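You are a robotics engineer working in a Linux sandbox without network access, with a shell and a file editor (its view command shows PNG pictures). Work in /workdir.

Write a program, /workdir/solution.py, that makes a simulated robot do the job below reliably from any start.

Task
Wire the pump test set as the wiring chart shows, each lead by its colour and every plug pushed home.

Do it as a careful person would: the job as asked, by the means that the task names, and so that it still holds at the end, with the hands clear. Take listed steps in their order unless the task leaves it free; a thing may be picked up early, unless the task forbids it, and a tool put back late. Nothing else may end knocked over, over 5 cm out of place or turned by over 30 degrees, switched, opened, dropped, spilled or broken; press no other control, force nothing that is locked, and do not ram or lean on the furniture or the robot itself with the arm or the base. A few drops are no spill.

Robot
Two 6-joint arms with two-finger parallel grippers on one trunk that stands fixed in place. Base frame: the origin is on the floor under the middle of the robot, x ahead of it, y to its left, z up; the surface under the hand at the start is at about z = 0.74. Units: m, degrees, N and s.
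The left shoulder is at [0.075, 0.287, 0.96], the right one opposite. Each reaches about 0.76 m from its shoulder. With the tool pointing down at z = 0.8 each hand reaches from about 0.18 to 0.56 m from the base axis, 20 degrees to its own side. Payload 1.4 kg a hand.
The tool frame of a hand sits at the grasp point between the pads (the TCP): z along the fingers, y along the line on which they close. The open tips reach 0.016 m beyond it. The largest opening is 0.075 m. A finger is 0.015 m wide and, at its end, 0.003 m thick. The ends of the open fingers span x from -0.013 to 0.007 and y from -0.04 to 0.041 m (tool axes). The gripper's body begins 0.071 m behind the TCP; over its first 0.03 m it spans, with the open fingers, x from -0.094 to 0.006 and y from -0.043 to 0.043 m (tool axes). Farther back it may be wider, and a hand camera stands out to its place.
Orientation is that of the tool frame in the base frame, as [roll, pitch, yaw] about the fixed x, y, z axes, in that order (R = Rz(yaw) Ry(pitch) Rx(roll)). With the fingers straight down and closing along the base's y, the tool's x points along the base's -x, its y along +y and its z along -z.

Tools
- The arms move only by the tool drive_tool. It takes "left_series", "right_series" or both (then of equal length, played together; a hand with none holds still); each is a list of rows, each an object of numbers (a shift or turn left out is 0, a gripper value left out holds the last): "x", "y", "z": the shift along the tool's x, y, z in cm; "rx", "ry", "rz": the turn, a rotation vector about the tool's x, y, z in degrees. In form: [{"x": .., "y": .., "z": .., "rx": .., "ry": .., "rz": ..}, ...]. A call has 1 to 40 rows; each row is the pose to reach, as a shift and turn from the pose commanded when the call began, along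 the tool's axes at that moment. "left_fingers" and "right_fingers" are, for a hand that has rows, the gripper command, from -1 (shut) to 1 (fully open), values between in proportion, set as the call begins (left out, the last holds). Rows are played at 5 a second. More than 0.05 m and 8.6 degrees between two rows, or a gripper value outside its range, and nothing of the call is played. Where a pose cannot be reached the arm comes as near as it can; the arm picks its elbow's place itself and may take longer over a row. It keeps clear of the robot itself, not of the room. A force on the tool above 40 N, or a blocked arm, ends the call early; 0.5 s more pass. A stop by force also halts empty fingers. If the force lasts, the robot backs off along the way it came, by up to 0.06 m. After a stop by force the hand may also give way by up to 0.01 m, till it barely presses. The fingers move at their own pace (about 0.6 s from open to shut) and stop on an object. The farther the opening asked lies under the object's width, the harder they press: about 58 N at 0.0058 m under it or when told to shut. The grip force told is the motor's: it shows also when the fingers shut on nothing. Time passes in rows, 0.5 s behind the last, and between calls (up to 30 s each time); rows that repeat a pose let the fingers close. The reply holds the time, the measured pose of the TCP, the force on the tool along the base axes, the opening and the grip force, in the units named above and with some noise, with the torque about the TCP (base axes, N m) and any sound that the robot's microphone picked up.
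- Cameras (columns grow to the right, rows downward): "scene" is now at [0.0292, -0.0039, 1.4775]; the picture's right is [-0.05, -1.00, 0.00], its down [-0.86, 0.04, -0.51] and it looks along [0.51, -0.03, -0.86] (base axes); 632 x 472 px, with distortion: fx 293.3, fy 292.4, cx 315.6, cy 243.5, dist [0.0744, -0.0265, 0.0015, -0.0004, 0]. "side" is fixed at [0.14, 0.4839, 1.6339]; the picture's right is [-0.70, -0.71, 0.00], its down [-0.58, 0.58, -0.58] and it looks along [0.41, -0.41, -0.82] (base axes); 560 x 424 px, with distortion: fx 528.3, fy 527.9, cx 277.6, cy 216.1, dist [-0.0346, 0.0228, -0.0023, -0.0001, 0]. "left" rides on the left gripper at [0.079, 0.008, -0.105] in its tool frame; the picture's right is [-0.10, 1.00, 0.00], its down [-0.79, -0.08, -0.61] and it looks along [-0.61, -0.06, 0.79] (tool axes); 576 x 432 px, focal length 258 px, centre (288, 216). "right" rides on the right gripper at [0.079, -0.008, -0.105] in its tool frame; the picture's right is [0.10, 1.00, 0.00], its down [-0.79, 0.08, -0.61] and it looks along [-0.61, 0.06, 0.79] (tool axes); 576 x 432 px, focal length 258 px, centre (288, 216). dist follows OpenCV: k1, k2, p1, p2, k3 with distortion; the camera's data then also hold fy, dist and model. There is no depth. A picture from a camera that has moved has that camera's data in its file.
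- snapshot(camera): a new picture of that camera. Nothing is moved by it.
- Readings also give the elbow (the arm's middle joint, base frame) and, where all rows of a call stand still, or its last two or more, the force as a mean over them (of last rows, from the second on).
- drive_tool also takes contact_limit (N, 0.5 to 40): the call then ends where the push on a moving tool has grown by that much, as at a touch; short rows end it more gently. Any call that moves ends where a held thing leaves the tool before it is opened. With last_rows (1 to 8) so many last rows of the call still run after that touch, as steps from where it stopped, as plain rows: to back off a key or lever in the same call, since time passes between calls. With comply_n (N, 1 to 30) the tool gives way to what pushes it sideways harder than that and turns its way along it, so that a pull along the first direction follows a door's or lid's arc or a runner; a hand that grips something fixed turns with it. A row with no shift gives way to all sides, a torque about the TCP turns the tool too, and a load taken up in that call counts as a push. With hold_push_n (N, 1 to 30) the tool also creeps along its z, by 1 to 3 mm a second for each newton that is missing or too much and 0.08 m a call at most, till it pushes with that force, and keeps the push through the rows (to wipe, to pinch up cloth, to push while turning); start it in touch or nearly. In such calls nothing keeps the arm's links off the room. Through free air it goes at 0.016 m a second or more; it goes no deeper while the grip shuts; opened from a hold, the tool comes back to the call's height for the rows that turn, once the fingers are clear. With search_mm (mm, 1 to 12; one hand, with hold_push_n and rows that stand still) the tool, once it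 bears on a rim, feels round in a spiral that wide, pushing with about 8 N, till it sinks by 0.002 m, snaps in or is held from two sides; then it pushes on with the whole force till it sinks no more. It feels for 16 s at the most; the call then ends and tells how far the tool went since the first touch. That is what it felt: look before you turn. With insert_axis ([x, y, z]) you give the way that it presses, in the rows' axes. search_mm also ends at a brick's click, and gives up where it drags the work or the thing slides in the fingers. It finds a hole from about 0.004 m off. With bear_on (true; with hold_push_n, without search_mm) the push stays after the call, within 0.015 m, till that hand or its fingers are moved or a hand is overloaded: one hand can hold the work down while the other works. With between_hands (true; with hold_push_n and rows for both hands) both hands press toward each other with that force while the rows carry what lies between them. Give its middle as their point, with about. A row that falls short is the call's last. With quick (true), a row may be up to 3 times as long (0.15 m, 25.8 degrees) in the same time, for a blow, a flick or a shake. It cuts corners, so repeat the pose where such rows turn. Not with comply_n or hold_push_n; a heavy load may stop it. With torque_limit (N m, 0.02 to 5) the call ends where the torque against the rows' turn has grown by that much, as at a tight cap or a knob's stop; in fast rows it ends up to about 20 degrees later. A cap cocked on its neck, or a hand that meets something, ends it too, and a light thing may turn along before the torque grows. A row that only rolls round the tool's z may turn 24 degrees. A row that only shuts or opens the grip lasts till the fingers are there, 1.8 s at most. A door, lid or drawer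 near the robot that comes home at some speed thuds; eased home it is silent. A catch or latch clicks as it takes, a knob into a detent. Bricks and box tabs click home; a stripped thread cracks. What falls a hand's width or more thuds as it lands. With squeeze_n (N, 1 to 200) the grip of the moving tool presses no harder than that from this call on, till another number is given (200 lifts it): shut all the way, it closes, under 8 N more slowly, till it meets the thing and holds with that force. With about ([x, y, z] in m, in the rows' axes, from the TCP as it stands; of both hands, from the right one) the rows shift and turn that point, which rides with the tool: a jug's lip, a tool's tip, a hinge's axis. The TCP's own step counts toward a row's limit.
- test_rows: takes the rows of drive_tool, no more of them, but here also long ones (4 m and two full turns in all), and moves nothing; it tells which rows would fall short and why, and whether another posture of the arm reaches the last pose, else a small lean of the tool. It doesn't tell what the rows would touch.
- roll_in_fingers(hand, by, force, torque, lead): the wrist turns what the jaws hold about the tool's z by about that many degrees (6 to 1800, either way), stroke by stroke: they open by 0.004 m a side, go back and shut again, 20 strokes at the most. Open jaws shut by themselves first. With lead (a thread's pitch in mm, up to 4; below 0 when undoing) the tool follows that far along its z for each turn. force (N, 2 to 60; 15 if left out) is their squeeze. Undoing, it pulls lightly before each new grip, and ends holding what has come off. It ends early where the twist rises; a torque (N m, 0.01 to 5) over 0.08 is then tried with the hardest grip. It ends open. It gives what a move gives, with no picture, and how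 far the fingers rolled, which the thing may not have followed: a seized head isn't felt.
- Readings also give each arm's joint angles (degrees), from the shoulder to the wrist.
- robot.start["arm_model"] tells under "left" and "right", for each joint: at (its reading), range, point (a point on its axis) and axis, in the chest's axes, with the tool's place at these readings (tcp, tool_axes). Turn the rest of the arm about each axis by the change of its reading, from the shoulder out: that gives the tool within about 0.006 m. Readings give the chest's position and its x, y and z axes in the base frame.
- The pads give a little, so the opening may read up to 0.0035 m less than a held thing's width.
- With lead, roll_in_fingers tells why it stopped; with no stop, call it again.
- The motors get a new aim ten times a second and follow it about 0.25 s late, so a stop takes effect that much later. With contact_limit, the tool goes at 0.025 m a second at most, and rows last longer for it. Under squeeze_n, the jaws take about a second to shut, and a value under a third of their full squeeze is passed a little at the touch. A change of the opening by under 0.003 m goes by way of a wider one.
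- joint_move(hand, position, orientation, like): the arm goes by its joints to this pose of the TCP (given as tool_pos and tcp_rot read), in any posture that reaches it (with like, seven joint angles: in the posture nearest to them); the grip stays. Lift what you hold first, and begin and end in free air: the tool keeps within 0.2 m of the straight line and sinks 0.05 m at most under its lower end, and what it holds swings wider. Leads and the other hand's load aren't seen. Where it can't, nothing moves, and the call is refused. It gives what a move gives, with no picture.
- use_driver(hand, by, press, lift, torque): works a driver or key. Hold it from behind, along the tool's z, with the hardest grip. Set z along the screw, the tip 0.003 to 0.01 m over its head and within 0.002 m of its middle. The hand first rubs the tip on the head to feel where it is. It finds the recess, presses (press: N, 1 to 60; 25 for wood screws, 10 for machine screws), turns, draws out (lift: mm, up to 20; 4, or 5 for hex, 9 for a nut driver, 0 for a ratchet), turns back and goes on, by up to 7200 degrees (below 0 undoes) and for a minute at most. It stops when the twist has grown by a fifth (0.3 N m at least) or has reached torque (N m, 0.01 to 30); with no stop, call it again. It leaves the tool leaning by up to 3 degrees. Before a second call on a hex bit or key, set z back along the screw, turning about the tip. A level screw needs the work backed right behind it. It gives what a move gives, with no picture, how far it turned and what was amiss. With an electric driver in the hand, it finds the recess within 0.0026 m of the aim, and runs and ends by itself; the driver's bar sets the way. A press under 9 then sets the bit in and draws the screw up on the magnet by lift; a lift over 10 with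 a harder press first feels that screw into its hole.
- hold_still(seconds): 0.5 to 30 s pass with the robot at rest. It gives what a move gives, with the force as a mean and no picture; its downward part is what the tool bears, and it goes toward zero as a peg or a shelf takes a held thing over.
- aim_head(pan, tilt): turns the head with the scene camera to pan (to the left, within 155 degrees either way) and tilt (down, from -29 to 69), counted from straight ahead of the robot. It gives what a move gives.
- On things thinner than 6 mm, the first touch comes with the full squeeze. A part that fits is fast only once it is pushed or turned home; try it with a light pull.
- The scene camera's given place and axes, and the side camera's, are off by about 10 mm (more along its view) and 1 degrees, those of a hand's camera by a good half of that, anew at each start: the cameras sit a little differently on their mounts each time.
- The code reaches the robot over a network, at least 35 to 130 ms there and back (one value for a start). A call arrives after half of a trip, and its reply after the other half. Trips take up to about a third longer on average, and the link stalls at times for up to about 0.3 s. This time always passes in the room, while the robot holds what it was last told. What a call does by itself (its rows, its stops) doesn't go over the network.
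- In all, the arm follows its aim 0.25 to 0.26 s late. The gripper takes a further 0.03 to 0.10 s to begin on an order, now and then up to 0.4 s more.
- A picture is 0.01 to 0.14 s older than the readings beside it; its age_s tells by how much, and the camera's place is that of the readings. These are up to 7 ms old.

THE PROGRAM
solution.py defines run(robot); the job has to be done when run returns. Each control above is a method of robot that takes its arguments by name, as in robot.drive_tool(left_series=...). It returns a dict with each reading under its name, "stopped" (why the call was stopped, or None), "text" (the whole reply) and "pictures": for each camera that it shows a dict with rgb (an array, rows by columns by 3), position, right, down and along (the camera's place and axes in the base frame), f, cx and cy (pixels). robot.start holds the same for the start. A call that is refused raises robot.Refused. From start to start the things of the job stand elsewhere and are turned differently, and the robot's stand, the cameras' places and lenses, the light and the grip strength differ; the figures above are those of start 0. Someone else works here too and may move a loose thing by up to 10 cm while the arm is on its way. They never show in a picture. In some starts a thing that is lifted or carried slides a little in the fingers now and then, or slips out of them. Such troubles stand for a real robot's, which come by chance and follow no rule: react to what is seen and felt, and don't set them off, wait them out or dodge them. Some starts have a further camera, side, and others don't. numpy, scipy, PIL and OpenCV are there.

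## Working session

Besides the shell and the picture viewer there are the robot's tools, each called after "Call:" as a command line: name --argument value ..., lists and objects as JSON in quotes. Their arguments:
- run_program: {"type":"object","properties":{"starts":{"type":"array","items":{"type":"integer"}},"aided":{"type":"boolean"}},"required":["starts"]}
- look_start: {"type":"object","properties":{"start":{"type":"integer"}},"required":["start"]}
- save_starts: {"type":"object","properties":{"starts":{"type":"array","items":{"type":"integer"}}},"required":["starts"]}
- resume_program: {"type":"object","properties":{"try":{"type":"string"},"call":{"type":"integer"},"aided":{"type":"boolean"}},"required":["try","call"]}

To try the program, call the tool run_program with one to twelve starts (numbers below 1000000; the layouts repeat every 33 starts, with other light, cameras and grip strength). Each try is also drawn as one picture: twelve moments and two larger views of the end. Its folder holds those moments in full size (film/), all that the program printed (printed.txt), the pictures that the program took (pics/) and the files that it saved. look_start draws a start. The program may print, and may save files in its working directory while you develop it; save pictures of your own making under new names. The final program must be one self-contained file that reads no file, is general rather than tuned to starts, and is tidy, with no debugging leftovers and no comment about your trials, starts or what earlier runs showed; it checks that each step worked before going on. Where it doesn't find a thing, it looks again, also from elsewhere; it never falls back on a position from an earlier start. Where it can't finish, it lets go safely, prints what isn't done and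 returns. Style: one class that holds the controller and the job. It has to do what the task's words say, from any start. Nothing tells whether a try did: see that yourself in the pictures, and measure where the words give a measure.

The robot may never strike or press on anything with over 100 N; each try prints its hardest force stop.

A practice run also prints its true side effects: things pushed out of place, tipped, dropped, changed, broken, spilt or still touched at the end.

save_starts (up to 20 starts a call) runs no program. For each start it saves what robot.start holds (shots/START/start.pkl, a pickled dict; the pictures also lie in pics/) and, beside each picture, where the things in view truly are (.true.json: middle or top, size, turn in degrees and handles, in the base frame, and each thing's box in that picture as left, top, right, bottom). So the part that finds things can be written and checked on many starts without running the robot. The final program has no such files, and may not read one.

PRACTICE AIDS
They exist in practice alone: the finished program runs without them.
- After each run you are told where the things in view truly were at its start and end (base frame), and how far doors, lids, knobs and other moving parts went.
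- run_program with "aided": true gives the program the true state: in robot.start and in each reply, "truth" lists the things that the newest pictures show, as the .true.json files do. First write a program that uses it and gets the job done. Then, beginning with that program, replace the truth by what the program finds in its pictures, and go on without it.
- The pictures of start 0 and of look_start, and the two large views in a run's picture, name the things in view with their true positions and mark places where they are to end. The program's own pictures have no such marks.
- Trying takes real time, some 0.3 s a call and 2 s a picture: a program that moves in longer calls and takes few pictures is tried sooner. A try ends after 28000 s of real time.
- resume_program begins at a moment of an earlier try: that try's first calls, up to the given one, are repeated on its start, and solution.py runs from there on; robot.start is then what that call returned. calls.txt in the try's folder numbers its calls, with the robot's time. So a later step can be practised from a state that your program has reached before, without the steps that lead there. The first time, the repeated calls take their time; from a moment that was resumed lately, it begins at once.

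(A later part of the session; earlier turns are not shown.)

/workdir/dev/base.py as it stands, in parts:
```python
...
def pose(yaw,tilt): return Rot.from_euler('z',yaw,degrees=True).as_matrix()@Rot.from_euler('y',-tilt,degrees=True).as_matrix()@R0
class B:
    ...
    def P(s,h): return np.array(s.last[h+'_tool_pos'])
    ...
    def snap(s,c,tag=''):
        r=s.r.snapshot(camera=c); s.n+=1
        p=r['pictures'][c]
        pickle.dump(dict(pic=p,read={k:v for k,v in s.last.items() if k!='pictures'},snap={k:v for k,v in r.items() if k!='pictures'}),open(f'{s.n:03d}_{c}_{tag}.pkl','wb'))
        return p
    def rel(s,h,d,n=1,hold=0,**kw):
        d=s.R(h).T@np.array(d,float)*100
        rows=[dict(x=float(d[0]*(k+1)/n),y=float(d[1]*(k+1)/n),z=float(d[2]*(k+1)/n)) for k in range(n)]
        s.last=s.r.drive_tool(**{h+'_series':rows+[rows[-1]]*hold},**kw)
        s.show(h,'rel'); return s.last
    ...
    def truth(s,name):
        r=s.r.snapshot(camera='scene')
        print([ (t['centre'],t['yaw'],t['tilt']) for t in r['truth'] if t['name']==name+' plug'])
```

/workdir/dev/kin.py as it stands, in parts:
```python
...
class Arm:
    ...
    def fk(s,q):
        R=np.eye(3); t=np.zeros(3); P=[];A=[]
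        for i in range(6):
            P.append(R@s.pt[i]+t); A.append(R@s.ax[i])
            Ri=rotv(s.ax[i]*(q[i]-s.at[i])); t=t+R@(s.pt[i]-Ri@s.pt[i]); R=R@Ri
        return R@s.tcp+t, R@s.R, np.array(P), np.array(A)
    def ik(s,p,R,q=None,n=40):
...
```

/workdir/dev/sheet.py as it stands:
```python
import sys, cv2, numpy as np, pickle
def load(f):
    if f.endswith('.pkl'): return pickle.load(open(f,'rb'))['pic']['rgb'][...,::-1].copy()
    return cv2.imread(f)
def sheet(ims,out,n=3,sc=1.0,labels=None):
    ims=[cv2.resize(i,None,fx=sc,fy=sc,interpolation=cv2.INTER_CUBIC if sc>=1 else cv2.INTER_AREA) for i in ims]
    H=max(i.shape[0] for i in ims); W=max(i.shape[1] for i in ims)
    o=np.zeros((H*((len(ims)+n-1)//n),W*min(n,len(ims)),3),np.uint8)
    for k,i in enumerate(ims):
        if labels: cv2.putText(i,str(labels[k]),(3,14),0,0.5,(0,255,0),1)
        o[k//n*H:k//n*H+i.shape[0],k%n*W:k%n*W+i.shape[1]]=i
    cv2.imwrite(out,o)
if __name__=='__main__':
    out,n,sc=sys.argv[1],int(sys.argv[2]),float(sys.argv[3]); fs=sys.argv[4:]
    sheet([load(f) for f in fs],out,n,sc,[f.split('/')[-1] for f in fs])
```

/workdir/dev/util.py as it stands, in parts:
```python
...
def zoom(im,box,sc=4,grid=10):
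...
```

Call:
resume_program --try "runs/007_start0" --call 29 --aided true

```text
start 0: the program ran to its end; ended at 28 s after 12 calls; force stops 0; side effects: ts red lead a is still touched; picture: runs/008_start0/film.png
truly, at the start (base frame, m): blue patch lead middle [0.295, -0.019, 0.743]; blue plug middle [0.296, 0.209, 0.746], turned 0.0 degrees; blue plug middle [0.295, -0.247, 0.746], turned 0.0 degrees; red patch lead middle [0.35, 0.039, 0.743]; red plug middle [0.356, 0.267, 0.746], turned -1.0 degrees; red plug middle [0.344, -0.189, 0.746], turned -1.0 degrees; yellow patch lead middle [0.371, -0.074, 0.743]; yellow plug middle [0.375, 0.153, 0.746], turned -1.0 degrees; yellow plug middle [0.367, -0.302, 0.746], turned -1.0 degrees; black patch lead middle [0.407, 0.067, 0.743]; black plug middle [0.42, 0.295, 0.746], turned -3.0 degrees; black plug middle [0.394, -0.16, 0.746], turned -3.0 degrees; brown patch lead middle [0.457, -0.117, 0.743]; brown plug middle [0.475, 0.11, 0.746], turned -4.0 degrees; brown plug middle [0.439, -0.344, 0.746], turned -4.0 degrees
truly, at the end (base frame, m): blue patch lead middle [0.295, -0.019, 0.743]; blue plug middle [0.296, 0.209, 0.746], turned 0.0 degrees; blue plug middle [0.295, -0.247, 0.746], turned 0.0 degrees; red patch lead middle [0.347, 0.15, 0.753]; red plug middle [0.474, 0.288, 0.777], turned -92.0 degrees; red plug middle [0.335, -0.067, 0.746], turned 2.0 degrees; yellow patch lead middle [0.371, -0.074, 0.743]; yellow plug middle [0.375, 0.153, 0.746], turned -1.0 degrees; yellow plug middle [0.367, -0.302, 0.746], turned -1.0 degrees; black patch lead middle [0.407, 0.067, 0.743]; black plug middle [0.42, 0.295, 0.746], turned -3.0 degrees; black plug middle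 [0.394, -0.16, 0.746], turned -3.0 degrees; brown patch lead middle [0.457, -0.117, 0.743]; brown plug middle [0.475, 0.11, 0.746], turned -4.0 degrees; brown plug middle [0.439, -0.344, 0.746], turned -4.0 degrees; scrap tray middle [0.475, 0.51, 0.752], turned -90.0 degrees
go left [0.46  0.287 0.84 ] -> [0.4609 0.2882 0.8366] [179.9, 34.6, -176.3] [3.7, -0.3, -3.0] 0.0116 None [] 24.8
[([0.468, 0.29, 0.822], -92.0, 87), ([0.329, -0.067, 0.746], -178.0, 90)]
go left [0.465 0.287 0.82 ] -> [0.467  0.2866 0.8247] [180.0, 35.8, -175.7] [0.2, 0.3, 2.8] 0.0116 None [] 25.7
[([0.474, 0.289, 0.811], -89.0, 89), ([0.329, -0.067, 0.746], -178.0, 90)]
go left [0.468  0.287  0.7925] -> [0.4673 0.2877 0.7928] [179.9, 34.9, -175.9] [2.9, -1.4, 0.2] 0.0116 None [] 26.7
[([0.474, 0.288, 0.779], -91.0, 88), ([0.335, -0.067, 0.746], 2.0, 90)]
rel left [0.4674, 0.2869, 0.7912] [179.8, 34.7, -176.0] F [0.7, -0.3, 0.0] gap 0.0116 57.8 stopped in row 2 (left hand): the force on the tool changed by as much as was asked; the commanded pose now lies on the row's line, as far along as the tool got 27.9 ["stopped in row 2 (left hand): the force on the tool changed by as much as was asked; the commanded pose now lies on the row's line, as far along as the tool got"]
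[([0.474, 0.288, 0.777], -92.0, 87), ([0.335, -0.067, 0.746], 2.0, 90)]
```

View /workdir/v/a.png

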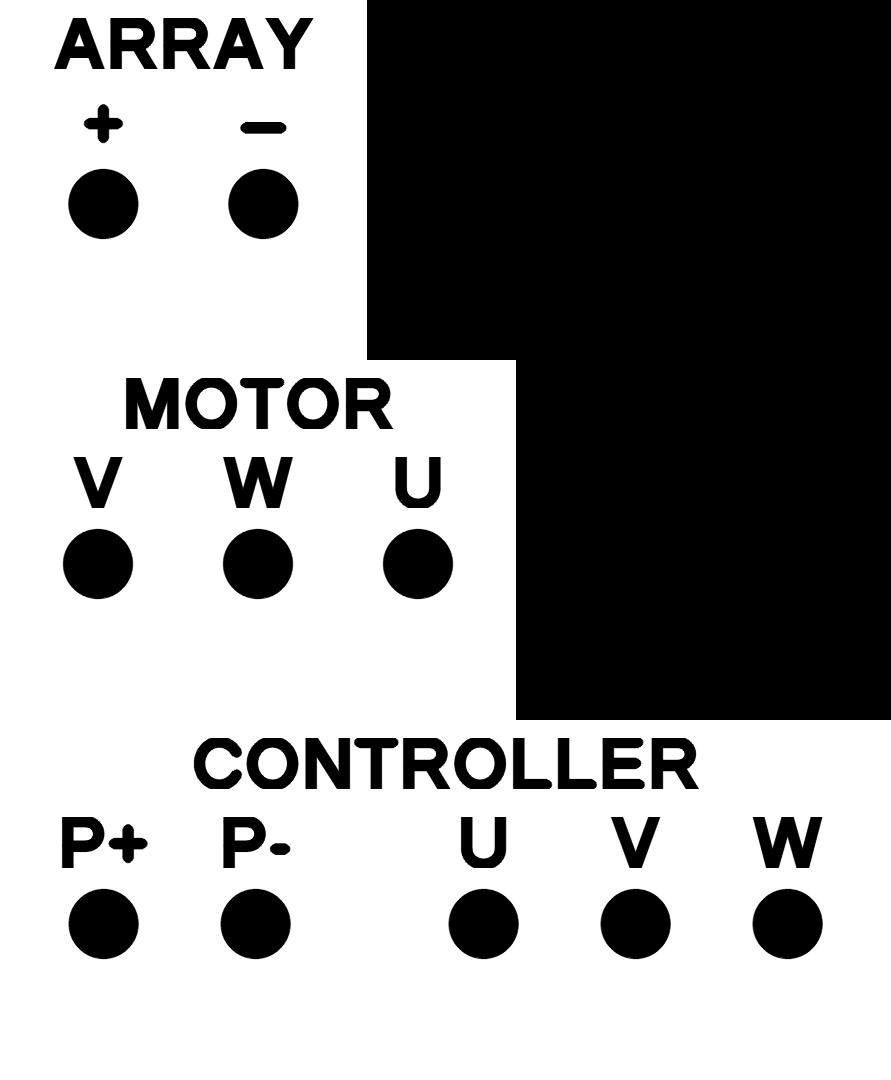

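```bash
cd /workdir; python3 - <<'E'
import sys; sys.path.insert(0,'dev')
from util import *
from sheet import *
import glob
F=sorted(glob.glob('runs/008_start0/*.pkl'))
ims=[zoom(load(f),(170,90,370,290),3) for f in F[:3]]
sheet(ims,'v/a.png',3)
E
```

```text
(no output)
```

View /workdir/v/a.png

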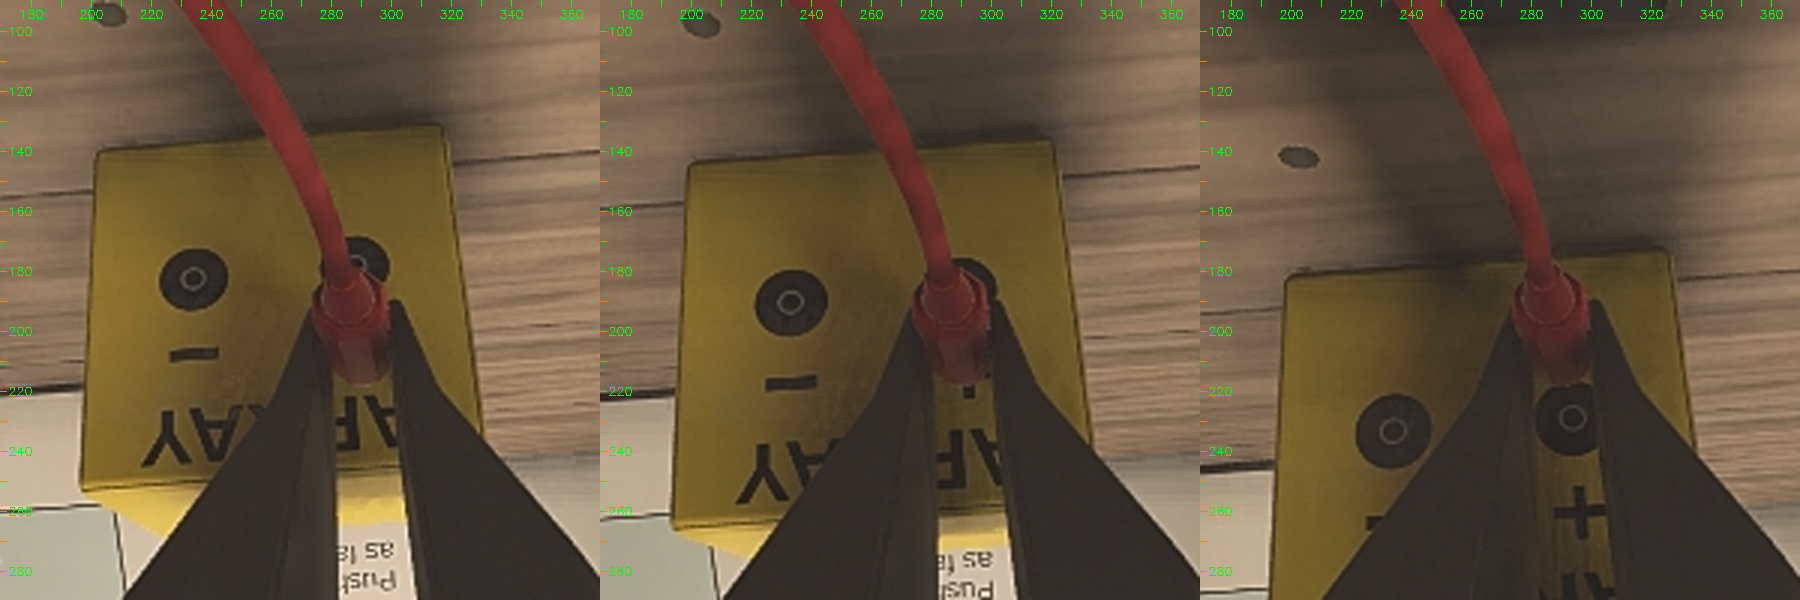

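```bash
cd /workdir; tail -14 runs/008_start0/calls.txt; cat dev/base.py > solution.py; cat >> solution.py <<'E'
def run(robot):
    b=B(robot)
    for k in range(14):
        b.rel('left',[0.004,0,0],1,2); b.truth('red')
        if k%3==0: b.snap('left','step')
        if b.last['left_force'][0]<-25: break
E
```

```text
28 23.8 s snapshot
29 23.8 s snapshot
30 24.8 s drive_tool
31 24.8 s snapshot
32 24.9 s snapshot
33 25.7 s drive_tool
34 25.7 s snapshot
35 25.8 s snapshot
36 26.7 s drive_tool
37 26.8 s snapshot
38 26.8 s snapshot
39 27.9 s drive_tool
40 27.9 s snapshot
41 28.0 s snapshot
```

Call:
resume_program --try "runs/008_start0" --call 38 --aided true

```text
start 0: the program ran to its end; ended at 44 s after 33 calls; force stops 0; side effects: ts red lead a is still touched; picture: runs/009_start0/film.png
truly, at the start (base frame, m): blue patch lead middle [0.295, -0.019, 0.743]; blue plug middle [0.296, 0.209, 0.746], turned 0.0 degrees; blue plug middle [0.295, -0.247, 0.746], turned 0.0 degrees; red patch lead middle [0.35, 0.039, 0.743]; red plug middle [0.356, 0.267, 0.746], turned -1.0 degrees; red plug middle [0.344, -0.189, 0.746], turned -1.0 degrees; yellow patch lead middle [0.371, -0.074, 0.743]; yellow plug middle [0.375, 0.153, 0.746], turned -1.0 degrees; yellow plug middle [0.367, -0.302, 0.746], turned -1.0 degrees; black patch lead middle [0.407, 0.067, 0.743]; black plug middle [0.42, 0.295, 0.746], turned -3.0 degrees; black plug middle [0.394, -0.16, 0.746], turned -3.0 degrees; brown patch lead middle [0.457, -0.117, 0.743]; brown plug middle [0.475, 0.11, 0.746], turned -4.0 degrees; brown plug middle [0.439, -0.344, 0.746], turned -4.0 degrees
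truly, at the end (base frame, m): blue patch lead middle [0.295, -0.019, 0.743]; blue plug middle [0.296, 0.209, 0.746], turned 0.0 degrees; blue plug middle [0.295, -0.247, 0.746], turned 0.0 degrees; red patch lead middle [0.348, 0.149, 0.756]; red plug middle [0.475, 0.288, 0.77], turned -116.0 degrees; red plug middle [0.335, -0.067, 0.746], turned 2.0 degrees; yellow patch lead middle [0.371, -0.074, 0.743]; yellow plug middle [0.375, 0.153, 0.746], turned -1.0 degrees; yellow plug middle [0.367, -0.302, 0.746], turned -1.0 degrees; black patch lead middle [0.407, 0.067, 0.743]; black plug middle [0.42, 0.295, 0.746], turned -3.0 degrees; black plug middle [0.394, -0.16, 0.746], turned -3.0 degrees; brown patch lead middle [0.457, -0.117, 0.743]; brown plug middle [0.475, 0.11, 0.746], turned -4.0 degrees; brown plug middle [0.439, -0.344, 0.746], turned -4.0 degrees; scrap tray middle [0.475, 0.51, 0.752], turned -90.0 degrees
rel left [0.4679, 0.287, 0.791] [179.9, 34.6, -176.0] F [-2.2, -0.4, -0.6] gap 0.0116 57.7 None 28.0 []
[([0.475, 0.288, 0.777], -92.0, 87), ([0.335, -0.067, 0.746], 2.0, 90)]
rel left [0.4742, 0.2865, 0.7916] [179.9, 34.8, -176.0] F [-1.3, 0.2, 0.0] gap 0.0116 57.9 None 29.3 []
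[([0.481, 0.288, 0.778], -91.0, 88), ([0.335, -0.067, 0.746], 2.0, 90)]
rel left [0.4745, 0.2857, 0.7892] [179.7, 33.9, -176.2] F [-2.1, 0.5, 0.3] gap 0.0116 57.5 None 30.5 []
[([0.481, 0.288, 0.775], -94.0, 87), ([0.335, -0.067, 0.746], 2.0, 90)]
rel left [0.475, 0.2859, 0.7869] [179.6, 33.1, -176.2] F [-3.4, 0.5, 0.1] gap 0.0116 57.7 None 31.7 []
[([0.481, 0.288, 0.773], -96.0, 86), ([0.335, -0.067, 0.746], 2.0, 90)]
rel left [0.4753, 0.2865, 0.785] [179.5, 32.2, -176.2] F [-3.2, 0.9, 0.3] gap 0.0116 58.1 None 33.0 []
[([0.481, 0.288, 0.771], -98.0, 85), ([0.335, -0.067, 0.746], 2.0, 90)]
rel left [0.4757, 0.2863, 0.7838] [179.4, 31.6, -176.3] F [-3.5, 0.0, 0.3] gap 0.0116 58.2 None 34.2 []
[([0.481, 0.288, 0.77], -99.0, 84), ([0.335, -0.067, 0.746], 2.0, 90)]
rel left [0.4759, 0.2868, 0.7818] [179.3, 30.7, -176.3] F [-4.5, -0.5, 0.6] gap 0.0116 57.8 None 35.4 []
[([0.481, 0.288, 0.767], -101.0, 83), ([0.335, -0.067, 0.746], 2.0, 90)]
rel left [0.4765, 0.2874, 0.7817] [179.2, 29.9, -176.4] F [-5.6, 0.2, 1.4] gap 0.0116 57.8 None 36.6 []
[([0.482, 0.288, 0.767], -103.0, 83), ([0.335, -0.067, 0.746], 2.0, 90)]
rel left [0.4765, 0.2873, 0.7814] [179.1, 29.3, -176.4] F [-8.5, 0.9, 1.9] gap 0.0116 57.9 None 37.9 []
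[([0.481, 0.288, 0.767], -104.0, 82), ([0.335, -0.067, 0.746], 2.0, 90)]
rel left [0.4756, 0.2875, 0.7816] [179.1, 28.4, -176.7] F [-10.0, 0.1, 3.1] gap 0.0116 58.3 None 39.1 []
[([0.48, 0.288, 0.768], -107.0, 81), ([0.335, -0.067, 0.746], 2.0, 90)]
rel left [0.4748, 0.2872, 0.782] [179.1, 27.4, -177.0] F [-12.0, 0.0, 5.7] gap 0.0115 58.3 None 40.3 []
[([0.479, 0.288, 0.768], -109.0, 80), ([0.335, -0.067, 0.746], 2.0, 90)]
rel left [0.474, 0.2876, 0.7824] [179.1, 26.3, -177.0] F [-13.6, 0.3, 7.3] gap 0.0115 57.9 None 41.6 []
[([0.478, 0.288, 0.769], -111.0, 79), ([0.335, -0.067, 0.746], 2.0, 90)]
rel left [0.4733, 0.2877, 0.7829] [179.2, 25.4, -177.2] F [-15.4, 0.6, 8.5] gap 0.0115 57.8 None 42.8 []
[([0.477, 0.288, 0.769], -113.0, 78), ([0.335, -0.067, 0.746], 2.0, 90)]
rel left [0.4721, 0.2875, 0.7834] [179.0, 24.1, -177.3] F [-17.0, 1.0, 9.5] gap 0.0115 58.4 None 44.0 []
[([0.475, 0.288, 0.77], -116.0, 77), ([0.335, -0.067, 0.746], 2.0, 90)]
```

```bash
cd /workdir; python3 - <<'E'
import sys; sys.path.insert(0,'dev')
from util import *
from sheet import *
import glob
F=sorted(glob.glob('runs/009_start0/*.pkl'))
ims=[zoom(load(f),(190,140,340,290),3) for f in F[:4]]
sheet(ims,'v/a.png',4)
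for f in F:
    r=pickle.load(open(f,'rb'))['read']; print(r['left_joint angles'],r['left_force'],r['left_wrist_torque'])
E
```

```text
[2.8, 25.9, 0.0, 124.5, -4.9, 94.0, 5.6] [-2.2, -0.4, -0.6] [0.0, -0.02, 0.04]
[3.0, 28.3, 0.0, 121.1, -2.2, 94.0, 5.6] [-3.4, 0.5, 0.1] [-0.04, -0.04, -0.03]
[2.8, 30.2, 0.0, 118.3, 1.0, 94.0, 5.6] [-4.5, -0.5, 0.6] [-0.01, -0.02, 0.04]
[2.7, 31.1, 0.0, 115.6, 5.0, 93.7, 5.2] [-10.0, 0.1, 3.1] [-0.12, -0.64, -0.07]
[2.4, 32.0, 0.0, 112.6, 10.2, 93.1, 4.7] [-15.4, 0.6, 8.5] [-0.26, -1.19, -0.22]
```

View /workdir/v/a.png

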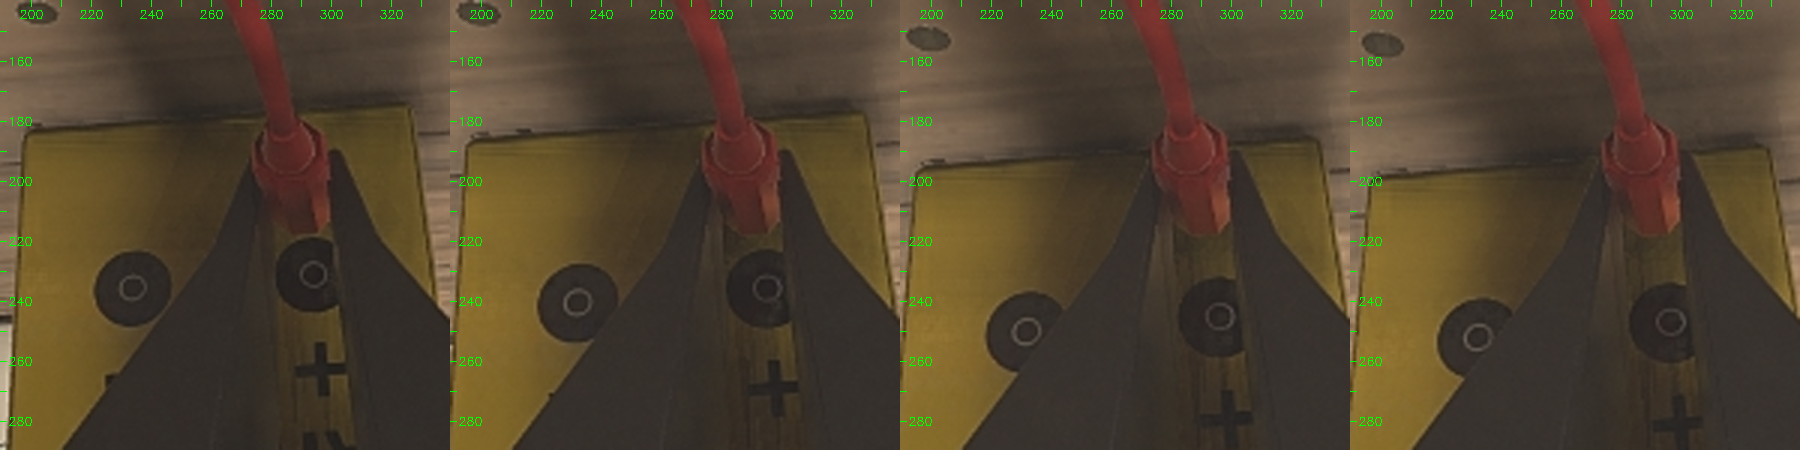

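```bash
cd /workdir; cat >> dev/base.py <<'E'
    def rec(s,h,d,rv=(0,0,0),n=1,hold=0,**kw):
        """step in tool axes, logged"""
        v=np.r_[np.array(d,float)*100,rv]
        rows=[dict(zip(('x','y','z','rx','ry','rz'),map(float,v*(k+1)/n))) for k in range(n)]
        s.last=s.r.drive_tool(**{h+'_series':rows+[rows[-1]]*hold},**kw)
        s.log.append((h,v,n,hold,{k:x for k,x in s.last.items() if k not in('pictures','truth')}))
        pickle.dump(s.log,open('log.pickle','wb'))
E
cat dev/base.py > solution.py; cat >> solution.py <<'E'
def run(robot):
    b=B(robot); h='left'
    def goto(p,R,n,hold=0,**kw):
        nonlocal cp,cR
        b.rec(h,cR.T@(np.array(p)-cp),Rot.from_matrix(cR.T@R).as_rotvec(degrees=True),n,hold,**kw); cp,cR=np.array(p),R
    cp,cR=b.P(h),b.R(h)
    R=pose(0,35); p=np.array([0.45,0.27,0.86])
    goto([0.40,0.27,0.92],R,10,left_fingers=-1)
    goto(p,R,4); b.snap(h)
    for ax in (0,2,1):
        for sg in (1,-1,-1,1):
            for k in range(5):
                p=p+np.eye(3)[ax]*0.002*sg
                goto(p,R,1,1)
                if k in (1,4): b.snap(h,str(len(b.log)))
    rng=np.random.default_rng(0)
    for k in range(30):
        goto(p+rng.uniform(-1,1,3)*0.015,R@Rot.from_rotvec(rng.normal(0,1.5,3),degrees=True).as_matrix(),int(rng.integers(2,5)),int(rng.integers(0,2))*2)
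        if k%2==0: b.snap(h,str(len(b.log)))
    for k in range(4): b.rec(h,(0,0,0),n=1,hold=9)
E
```

```text
(no output)
```

Call:
run_program --starts '[0]' --aided true

```text
start 0: the program ran to its end; ended at 114 s after 136 calls; force stops 0; side effects: none; picture: runs/010_start0/film.png
truly, at the start (base frame, m): blue patch lead middle [0.295, -0.019, 0.743]; blue plug middle [0.296, 0.209, 0.746], turned 0.0 degrees; blue plug middle [0.295, -0.247, 0.746], turned 0.0 degrees; red patch lead middle [0.35, 0.039, 0.743]; red plug middle [0.356, 0.267, 0.746], turned -1.0 degrees; red plug middle [0.344, -0.189, 0.746], turned -1.0 degrees; yellow patch lead middle [0.371, -0.074, 0.743]; yellow plug middle [0.375, 0.153, 0.746], turned -1.0 degrees; yellow plug middle [0.367, -0.302, 0.746], turned -1.0 degrees; black patch lead middle [0.407, 0.067, 0.743]; black plug middle [0.42, 0.295, 0.746], turned -3.0 degrees; black plug middle [0.394, -0.16, 0.746], turned -3.0 degrees; brown patch lead middle [0.457, -0.117, 0.743]; brown plug middle [0.475, 0.11, 0.746], turned -4.0 degrees; brown plug middle [0.439, -0.344, 0.746], turned -4.0 degrees
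truly, at the end (base frame, m): blue patch lead middle [0.295, -0.019, 0.743]; blue plug middle [0.296, 0.209, 0.746], turned 0.0 degrees; blue plug middle [0.295, -0.247, 0.746], turned 0.0 degrees; red patch lead middle [0.35, 0.039, 0.743]; red plug middle [0.356, 0.267, 0.746], turned -1.0 degrees; red plug middle [0.344, -0.189, 0.746], turned -1.0 degrees; yellow patch lead middle [0.371, -0.074, 0.743]; yellow plug middle [0.375, 0.153, 0.746], turned -1.0 degrees; yellow plug middle [0.367, -0.302, 0.746], turned -1.0 degrees; black patch lead middle [0.407, 0.067, 0.743]; black plug middle [0.42, 0.295, 0.746], turned -3.0 degrees; black plug middle [0.394, -0.16, 0.746], turned -3.0 degrees; brown patch lead middle [0.457, -0.117, 0.743]; brown plug middle [0.475, 0.11, 0.746], turned -4.0 degrees; brown plug middle [0.439, -0.344, 0.746], turned -4.0 degrees; scrap tray middle [0.475, 0.51, 0.752], turned -90.0 degrees
```

```bash
cd /workdir; cat > dev/a1.py <<'E'
import sys; sys.path.insert(0,'dev')
from util import *
from kin import *
s=pickle.load(open('shots/0/start.pkl','rb')); h='left'
A=Arm(s['arm_model'][h],chest=np.array([0,0,0.96]))
L=pickle.load(open('runs/010_start0/log.pickle','rb'))
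def PR(r): return np.array(r[h+'_tool_pos']),Rot.from_euler('xyz',r[h+'_tcp_rot'],degrees=True).as_matrix()
cp,cR=PR(s); q=A.at
np.set_printoptions(precision=2,suppress=True,linewidth=200,floatmode='fixed',sign=' ')
for i,(hh,v,n,hold,r) in enumerate(L):
    cp=cp+cR@v[:3]/100; cR=cR@Rot.from_rotvec(v[3:],degrees=True).as_matrix()
    qc,_,_=A.ik(cp,cR,q); p,R=PR(r); q,_,_=A.ik(p,R,qc)
    qr=np.delete(r[h+'_joint angles'],2)
    pp,RR,P,Ax=A.fk(q); J=np.vstack([np.cross(Ax,pp-P).T,Ax.T]); tau=J.T@np.r_[r[h+'_force'],r[h+'_wrist_torque']]
    if i==1: q0=qc; p0=cp
    if i>0 and (i<44 or i>61): print(i,n,hold,'c',np.degrees(qc-q0),'e',np.degrees(q-qc),'dp',(p-cp)*1000,'tau',tau[:5])
print(np.degrees(q),qr)
E
python3 dev/a1.py
```

```text
1 4 0 c [ 0.00  0.00  0.00  0.00  0.00  0.00] e [-0.09 -0.41 -0.00  0.63  0.15  0.10] dp [-1.60  1.10  1.60] tau [ 0.93 -0.68 -0.06  0.22 -0.38]
2 1 1 c [-0.03  0.39 -0.49  0.10 -0.02 -0.02] e [-0.01 -0.42  0.22  0.42  0.19  0.17] dp [-2.20  0.70  0.80] tau [ 0.33  0.39  0.47  0.21 -0.14]
3 1 1 c [-0.06  0.77 -0.98  0.20 -0.03 -0.05] e [-0.08 -0.16  0.03  0.14  0.17  0.10] dp [-0.40  1.00  0.60] tau [ 0.17  0.47  1.10  0.62 -0.07]
4 1 1 c [-0.09  1.16 -1.48  0.31 -0.05 -0.07] e [-0.05 -0.06  0.08  0.10  0.18  0.13] dp [-0.70  0.80 -0.20] tau [ 0.06  0.11  0.47  0.28  0.01]
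5 1 1 c [-0.12  1.54 -1.98  0.43 -0.07 -0.10] e [-0.01 -0.11  0.13 -0.10  0.21  0.15] dp [-0.20  0.60  0.20] tau [ 0.15  0.02  0.27  0.16 -0.07]
6 1 1 c [-0.15  1.93 -2.48  0.54 -0.09 -0.12] e [-0.04 -0.21  0.18 -0.05  0.20  0.13] dp [-0.50  0.80  0.50] tau [ 0.05  0.03  0.73  0.49  0.03]
7 1 1 c [-0.12  1.55 -1.99  0.44 -0.07 -0.10] e [-0.05  0.17 -0.31  0.05  0.19  0.12] dp [ 1.50  0.70  0.50] tau [ 0.12 -0.19 -0.25 -0.12 -0.03]
8 1 1 c [-0.09  1.16 -1.49  0.33 -0.05 -0.08] e [-0.07  0.52 -0.25  0.04  0.09  0.04] dp [ 0.60  0.70 -2.10] tau [-0.02 -0.33 -0.76 -0.43  0.00]
9 1 1 c [-0.06  0.78 -0.99  0.21 -0.04 -0.05] e [-0.11  0.60 -0.21  0.02  0.07  0.01] dp [ 0.30  0.90 -2.80] tau [-0.33  0.00 -0.36 -0.27  0.15]
10 1 1 c [-0.03  0.39 -0.49  0.10 -0.02 -0.03] e [-0.12  0.73 -0.47  0.24  0.05  0.01] dp [ 0.80  0.90 -2.60] tau [-0.09  0.03 -0.43 -0.29  0.03]
11 1 1 c [-0.00  0.01 -0.00  0.00 -0.00 -0.00] e [-0.04  0.54 -0.23  0.20  0.14 -0.01] dp [-0.20  0.70 -2.60] tau [-0.16  0.20 -0.31 -0.28  0.06]
12 1 1 c [ 0.03 -0.38  0.49 -0.10  0.02  0.03] e [-0.18  0.59 -0.32  0.21 -0.04 -0.12] dp [ 0.20  1.20 -2.50] tau [ 0.19 -0.19 -0.61 -0.36 -0.11]
13 1 1 c [ 0.06 -0.77  0.98 -0.20  0.03  0.05] e [-0.09  0.84 -0.84  0.39  0.02 -0.05] dp [ 2.30  0.50 -1.50] tau [ 0.19 -0.01 -0.57 -0.40 -0.09]
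14 1 1 c [ 0.09 -1.16  1.46 -0.29  0.05  0.08] e [-0.09  0.55 -0.58  0.43  0.02 -0.05] dp [ 1.10  0.60 -1.10] tau [-0.07 -0.02 -0.48 -0.34  0.02]
15 1 1 c [ 0.13 -1.55  1.94 -0.38  0.07  0.10] e [-0.07  0.60 -0.17  0.08  0.12 -0.03] dp [-0.20  0.90 -3.00] tau [ 0.11  0.24 -0.19 -0.20 -0.05]
16 1 1 c [ 0.16 -1.94  2.43 -0.48  0.09  0.13] e [-0.08  0.66 -0.32  0.16  0.06 -0.12] dp [ 0.30  0.80 -2.70] tau [ 0.33  0.01 -0.56 -0.38 -0.16]
17 1 1 c [ 0.13 -1.56  1.95 -0.38  0.07  0.10] e [-0.05  0.28  0.15  0.08  0.08 -0.10] dp [-1.70  0.80 -2.70] tau [-0.02  0.13 -0.02 -0.06  0.00]
18 1 1 c [ 0.10 -1.17  1.47 -0.29  0.05  0.08] e [-0.07 -0.07  0.38  0.09 -0.02 -0.11] dp [-2.60  0.70 -1.80] tau [ 0.24 -0.04  0.17  0.13 -0.09]
19 1 1 c [ 0.06 -0.78  0.99 -0.20  0.04  0.05] e [-0.12 -0.27  0.31 -0.03  0.03 -0.10] dp [-1.30  1.10  0.10] tau [-0.21  0.03  0.73  0.53  0.11]
20 1 1 c [ 0.03 -0.39  0.50 -0.11  0.02  0.03] e [ 0.03 -0.25  0.33 -0.16  0.13  0.02] dp [-1.00  0.20  0.10] tau [-0.05  0.24  0.37  0.18  0.02]
21 1 1 c [-0.00 -0.00  0.01 -0.01  0.00 -0.00] e [ 0.08 -0.11  0.23 -0.20  0.15  0.06] dp [-0.50 -0.10 -0.20] tau [-0.20  0.02  0.28  0.17  0.05]
22 1 1 c [ 0.00 -0.25 -0.22  0.47  0.00  0.00] e [ 0.07  0.17  0.09 -0.14  0.07 -0.02] dp [-0.30 -0.20 -1.30] tau [-0.43  0.33  0.25  0.05  0.19]
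23 1 1 c [ 0.00 -0.50 -0.45  0.94  0.00 -0.00] e [ 0.10  0.34  0.24 -0.47  0.09  0.01] dp [-0.30 -0.40 -2.70] tau [-0.46  0.08  0.31  0.16  0.19]
24 1 1 c [ 0.00 -0.74 -0.67  1.41  0.00 -0.00] e [ 0.01  0.41  0.36 -0.26  0.01 -0.05] dp [-1.90  0.20 -4.20] tau [-0.12  0.62  0.44  0.10  0.05]
25 1 1 c [-0.00 -0.98 -0.90  1.88 -0.00 -0.00] e [ 0.02  0.56  0.33 -0.48  0.08  0.03] dp [-1.10  0.20 -4.60] tau [ 0.07  0.26  0.40  0.18 -0.04]
26 1 1 c [ 0.00 -1.22 -1.14  2.35  0.00 -0.00] e [-0.03  0.41  0.33 -0.23  0.04  0.00] dp [-1.80  0.50 -4.10] tau [-0.11  0.04 -0.17 -0.14  0.07]
27 1 1 c [ 0.00 -0.97 -0.92  1.89  0.00  0.00] e [-0.01  0.12  0.19  0.09  0.06  0.01] dp [-1.70  0.40 -2.00] tau [ 0.29 -0.12 -0.69 -0.45 -0.11]
28 1 1 c [ 0.00 -0.73 -0.69  1.42  0.00  0.00] e [-0.08 -0.05  0.03  0.23  0.04 -0.06] dp [-0.90  0.80 -0.20] tau [ 0.16 -0.27 -0.46 -0.22 -0.07]
29 1 1 c [ 0.00 -0.49 -0.46  0.95 -0.00  0.00] e [-0.05 -0.24 -0.04  0.28  0.07 -0.04] dp [-0.40  0.60  1.30] tau [ 0.26 -0.46 -0.55 -0.24 -0.11]
30 1 1 c [ 0.00 -0.25 -0.23  0.48  0.00  0.00] e [-0.02 -0.17 -0.08  0.16  0.10 -0.02] dp [ 0.20  0.40  1.30] tau [ 0.17 -0.41 -0.19  0.01 -0.05]
31 1 1 c [ 0.00 -0.00 -0.00  0.01  0.00  0.00] e [-0.01 -0.31  0.00  0.11  0.16  0.06] dp [ 0.10  0.50  1.80] tau [-0.36 -0.27 -0.23 -0.06  0.15]
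32 1 1 c [ 0.00  0.25  0.22 -0.47  0.00  0.00] e [-0.04 -0.16 -0.26  0.33  0.14  0.04] dp [ 0.70  0.60  1.90] tau [ 0.34 -0.38 -0.37 -0.13 -0.15]
33 1 1 c [ 0.00  0.50  0.44 -0.93  0.00  0.00] e [ 0.00 -0.19 -0.41  0.50  0.11 -0.00] dp [ 1.00  0.20  2.60] tau [ 0.01  0.01  0.01  0.03  0.02]
34 1 1 c [ 0.00  0.75  0.65 -1.40  0.00  0.00] e [-0.03 -0.02 -0.63  0.54  0.09 -0.03] dp [ 1.90  0.30  2.60] tau [-0.32  0.04  0.28  0.20  0.12]
35 1 1 c [ 0.00  1.02  0.86 -1.87  0.00  0.00] e [-0.08 -0.01 -0.53  0.35  0.13  0.01] dp [ 2.10  0.70  2.40] tau [ 0.06 -0.87 -0.58 -0.09  0.02]
36 1 1 c [-0.00  1.28  1.07 -2.35  0.00  0.00] e [ 0.04 -0.29 -0.29  0.38  0.14  0.03] dp [ 0.90  0.00  2.80] tau [ 0.08 -0.54 -0.28 -0.01 -0.00]
37 1 1 c [ 0.00  1.02  0.87 -1.89  0.00  0.00] e [ 0.03 -0.04 -0.10 -0.05  0.13  0.01] dp [ 0.90  0.10  0.90] tau [ 0.24 -0.13  0.09  0.09 -0.07]
38 1 1 c [ 0.00  0.76  0.66 -1.42  0.00  0.00] e [ 0.05  0.16  0.13  0.01  0.05 -0.02] dp [-1.20 -0.10 -1.80] tau [-0.62  0.43  0.54  0.24  0.26]
39 1 1 c [ 0.00  0.50  0.45 -0.95  0.00 -0.00] e [-0.06  0.37  0.26 -0.12  0.03 -0.03] dp [-1.80  0.70 -3.60] tau [-0.10  0.45  0.35  0.09  0.04]
40 1 1 c [ 0.00  0.24  0.24 -0.48 -0.00 -0.00] e [-0.06  0.18  0.33 -0.11  0.04 -0.03] dp [-2.00  0.70 -2.80] tau [-0.17  0.18 -0.17 -0.20  0.05]
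41 1 1 c [ 0.00 -0.01  0.01 -0.00 -0.00 -0.00] e [-0.07  0.38  0.15  0.08  0.02 -0.02] dp [-1.90  0.70 -3.40] tau [-0.42  0.37 -0.08 -0.18  0.18]
42 1 1 c [-0.34 -0.04  0.05 -0.02 -0.19 -0.28] e [ 0.07  0.22  0.06  0.03  0.17  0.15] dp [-0.90  0.00 -1.80] tau [-0.21 -0.17 -0.43 -0.27  0.08]
43 1 1 c [-0.69 -0.07  0.09 -0.05 -0.39 -0.56] e [ 0.19  0.19  0.01  0.11  0.30  0.33] dp [-0.90 -0.60 -1.50] tau [ 0.07  0.45  0.30  0.09 -0.05]
62 3 2 c [ 1.14  2.32  1.17 -4.25  0.56  0.34] e [-0.26 -0.30 -0.29  0.57 -0.22  0.01] dp [ 0.39  1.11  2.47] tau [ 0.15 -0.71 -0.54 -0.15 -0.01]
63 3 0 c [-0.32 -0.16 -3.29  3.60  0.74  3.23] e [ 0.37  0.07  0.43 -0.27  0.17 -0.14] dp [-1.78 -1.81 -2.35] tau [-0.37  0.47 -0.43 -0.54  0.14]
64 3 0 c [ 1.93  0.68 -4.06  4.13  1.52  0.07] e [-0.13 -0.31  0.12  0.06 -0.08  0.37] dp [-0.39  0.43  1.30] tau [-0.09  0.05  0.46  0.34  0.04]
65 4 2 c [-1.59 -2.84  2.31  0.53 -2.27 -0.19] e [-0.07  0.34 -0.17  0.16 -0.01 -0.01] dp [-0.13  0.48 -1.52] tau [ 0.14  0.18  0.01 -0.07 -0.04]
66 4 2 c [-0.58  0.22 -1.67  1.21 -0.01 -1.30] e [-0.14 -0.16  0.27 -0.28 -0.23  0.20] dp [-0.27  0.19  0.05] tau [-0.11  0.45  0.98  0.54  0.03]
67 2 0 c [-0.79 -1.30 -2.42  5.83 -1.80  1.31] e [ 0.18  0.78  0.10 -0.33  0.34  0.17] dp [-0.51 -0.28 -4.98] tau [-0.48  0.23  0.21  0.05  0.22]
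68 2 0 c [ 1.31  2.32 -3.12  3.08  1.07 -1.72] e [ 0.11 -0.29  0.38 -0.12 -0.00  0.33] dp [-1.43 -0.84  0.05] tau [ 0.17 -0.16 -0.13  0.01 -0.12]
69 3 0 c [-1.87  3.26 -2.58  0.24 -1.13  0.43] e [ 0.22 -0.01 -0.22  0.55  0.26 -0.32] dp [-0.78 -0.51  0.32] tau [ 0.38  0.02  0.25  0.20 -0.15]
70 4 0 c [-1.22  0.32  2.12 -3.06  0.34  0.72] e [-0.03  0.39 -0.40  0.56 -0.10 -0.11] dp [-0.31  0.01 -1.32] tau [ 0.44 -0.27 -1.01 -0.62 -0.19]
71 3 0 c [-0.13  0.97 -3.45  4.30 -2.57 -1.01] e [-0.11 -0.12  0.26 -0.28  0.53  0.31] dp [-0.11  2.04 -0.16] tau [-0.16  0.41  0.89  0.48  0.08]
72 3 2 c [-2.14  2.32 -3.74  4.14 -0.47  0.33] e [ 0.13 -0.27  0.16  0.08  0.06 -0.20] dp [-0.87 -0.51  0.79] tau [ 0.34 -0.01  0.34  0.26 -0.12]
73 2 2 c [-1.50 -0.86  1.59 -1.74 -1.09 -0.70] e [-0.25  0.23  0.13  0.00  0.36  0.14] dp [-1.10  2.67 -2.22] tau [-0.14  0.11 -0.50 -0.36  0.07]
74 4 0 c [-2.91  1.95  1.24 -4.43 -3.60 -4.93] e [ 0.27 -0.51  0.35  0.09  0.50  0.23] dp [-1.63 -0.56  1.25] tau [ 0.29 -0.17  0.43  0.35 -0.11]
75 3 2 c [-2.76  1.23 -5.85  6.07 -2.00 -2.47] e [ 0.02  0.21  0.25 -0.10 -0.12 -0.32] dp [-1.41 -0.14 -2.62] tau [ 0.02  0.30  0.28  0.09 -0.00]
76 3 0 c [ 0.45 -1.31 -0.61  1.55 -1.20  1.96] e [-0.36  0.64 -0.53  0.37 -0.50 -0.48] dp [ 0.90  1.33 -1.86] tau [-0.17 -0.24 -0.68 -0.41  0.06]
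77 2 0 c [ 3.52  2.68 -5.65  4.20  5.28  3.89] e [-0.22 -0.32  0.30 -0.39 -0.22 -0.21] dp [ 0.27  1.08  1.04] tau [-0.22  0.29  0.91  0.56  0.08]
78 3 0 c [ 0.42  1.34 -6.05  6.94  1.22 -0.60] e [ 0.05  0.12  0.43 -0.18  0.24  0.03] dp [-2.04  0.52 -2.87] tau [-0.12  0.18  0.14  0.01  0.06]
79 2 0 c [-2.43 -1.95  3.02 -3.29 -1.41 -1.85] e [ 0.11  0.42 -0.08 -0.08  0.45  0.13] dp [ 0.09  0.42 -2.07] tau [ 0.29 -0.03 -0.91 -0.59 -0.14]
80 3 0 c [ 1.64 -3.16  3.93 -2.14  1.95  2.80] e [-0.24  0.32  0.06 -0.58 -0.42 -0.32] dp [ 1.36  0.45 -1.28] tau [ 0.15 -0.20 -0.59 -0.35 -0.06]
81 2 2 c [-2.21  0.03 -1.97  3.93 -2.89 -3.51] e [ 0.06 -0.33  0.48 -0.44  0.23  0.04] dp [-0.69  0.26  0.20] tau [ 0.04  0.05  0.45  0.30  0.00]
82 4 0 c [ 1.37  2.85 -3.21  0.95  0.18  0.68] e [ 0.01 -0.17  0.45 -0.25  0.02  0.00] dp [-1.55  0.14 -0.90] tau [-0.40  0.75  2.21  1.31  0.14]
83 4 2 c [ 1.55  2.39 -1.76 -1.14 -0.68  1.12] e [-0.05  0.24 -0.37  0.50  0.40  0.02] dp [ 0.11  1.50 -0.45] tau [ 0.01 -0.32 -0.60 -0.32  0.02]
84 2 0 c [ 1.22  1.39 -4.59  3.05  0.26  2.77] e [ 0.14  0.27  0.41 -0.31  0.18 -0.08] dp [-1.71 -0.20 -3.54] tau [-0.17  0.34 -0.50 -0.51  0.07]
85 2 2 c [-1.50  4.82 -6.03  3.90 -0.66 -1.05] e [ 0.15 -0.31  0.19  0.01  0.25  0.37] dp [-0.69 -0.57  1.03] tau [ 0.08 -0.07  0.15  0.12 -0.04]
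86 2 2 c [-3.15 -0.39  1.99 -1.65 -3.41 -3.96] e [ 0.22  0.25 -0.19  0.48  0.21  0.25] dp [-1.13 -1.05 -1.38] tau [ 0.29 -0.04 -0.64 -0.43 -0.13]
87 2 2 c [-3.06  0.05 -0.55 -2.54 -3.20 -2.18] e [ 0.25 -0.14  0.25  0.29 -0.00 -0.03] dp [-2.45 -1.67 -1.05] tau [ 0.05 -0.17 -0.28 -0.15  0.03]
88 4 0 c [ 1.76  2.29 -2.51  1.15  1.58  2.23] e [-0.26 -0.11  0.10 -0.36  0.01 -0.13] dp [ 1.16  1.79  0.83] tau [ 0.39  0.87  2.54  1.48 -0.11]
89 3 2 c [ 0.75  2.71 -0.95  0.07  2.24  0.82] e [ 0.09 -0.38  0.05  0.08 -0.28  0.12] dp [ 0.02 -1.50  2.03] tau [ 0.51 -0.11 -0.32 -0.18 -0.22]
90 3 2 c [-0.48  3.87 -4.03  1.07  0.36  0.65] e [ 0.18 -0.59  0.67 -0.33  0.34  0.05] dp [-1.85 -0.20  0.91] tau [ 0.17  0.27  0.81  0.48 -0.05]
91 4 2 c [-2.33  2.19  0.56 -2.54 -0.63  0.04] e [ 0.08  0.38 -0.45  0.63  0.20  0.04] dp [-0.27  0.03 -1.17] tau [-0.30  0.15 -0.37 -0.30  0.15]
92 1 9 c [-2.32  2.19  0.56 -2.53 -0.63  0.04] e [ 0.08  0.36 -0.42  0.61  0.20  0.04] dp [-0.37  0.03 -1.17] tau [ 0.21 -0.14 -0.51 -0.30 -0.10]
93 1 9 c [-2.32  2.19  0.56 -2.53 -0.63  0.04] e [ 0.06  0.36 -0.42  0.61  0.19  0.03] dp [-0.37  0.13 -1.17] tau [ 0.10 -0.34 -0.41 -0.17 -0.01]
94 1 9 c [-2.32  2.19  0.56 -2.53 -0.63  0.04] e [ 0.06  0.36 -0.42  0.61  0.19  0.03] dp [-0.37  0.13 -1.17] tau [-0.25  0.06 -0.60 -0.42  0.08]
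95 1 9 c [-2.32  2.19  0.56 -2.53 -0.63  0.04] e [ 0.05  0.34 -0.39  0.60  0.18  0.02] dp [-0.47  0.23 -1.17] tau [-0.13  0.23 -0.33 -0.31  0.04]
[   2.90   15.02  123.99    6.87   92.52    4.31] [   2.90   15.00  124.00    6.90   92.60    4.30]
```

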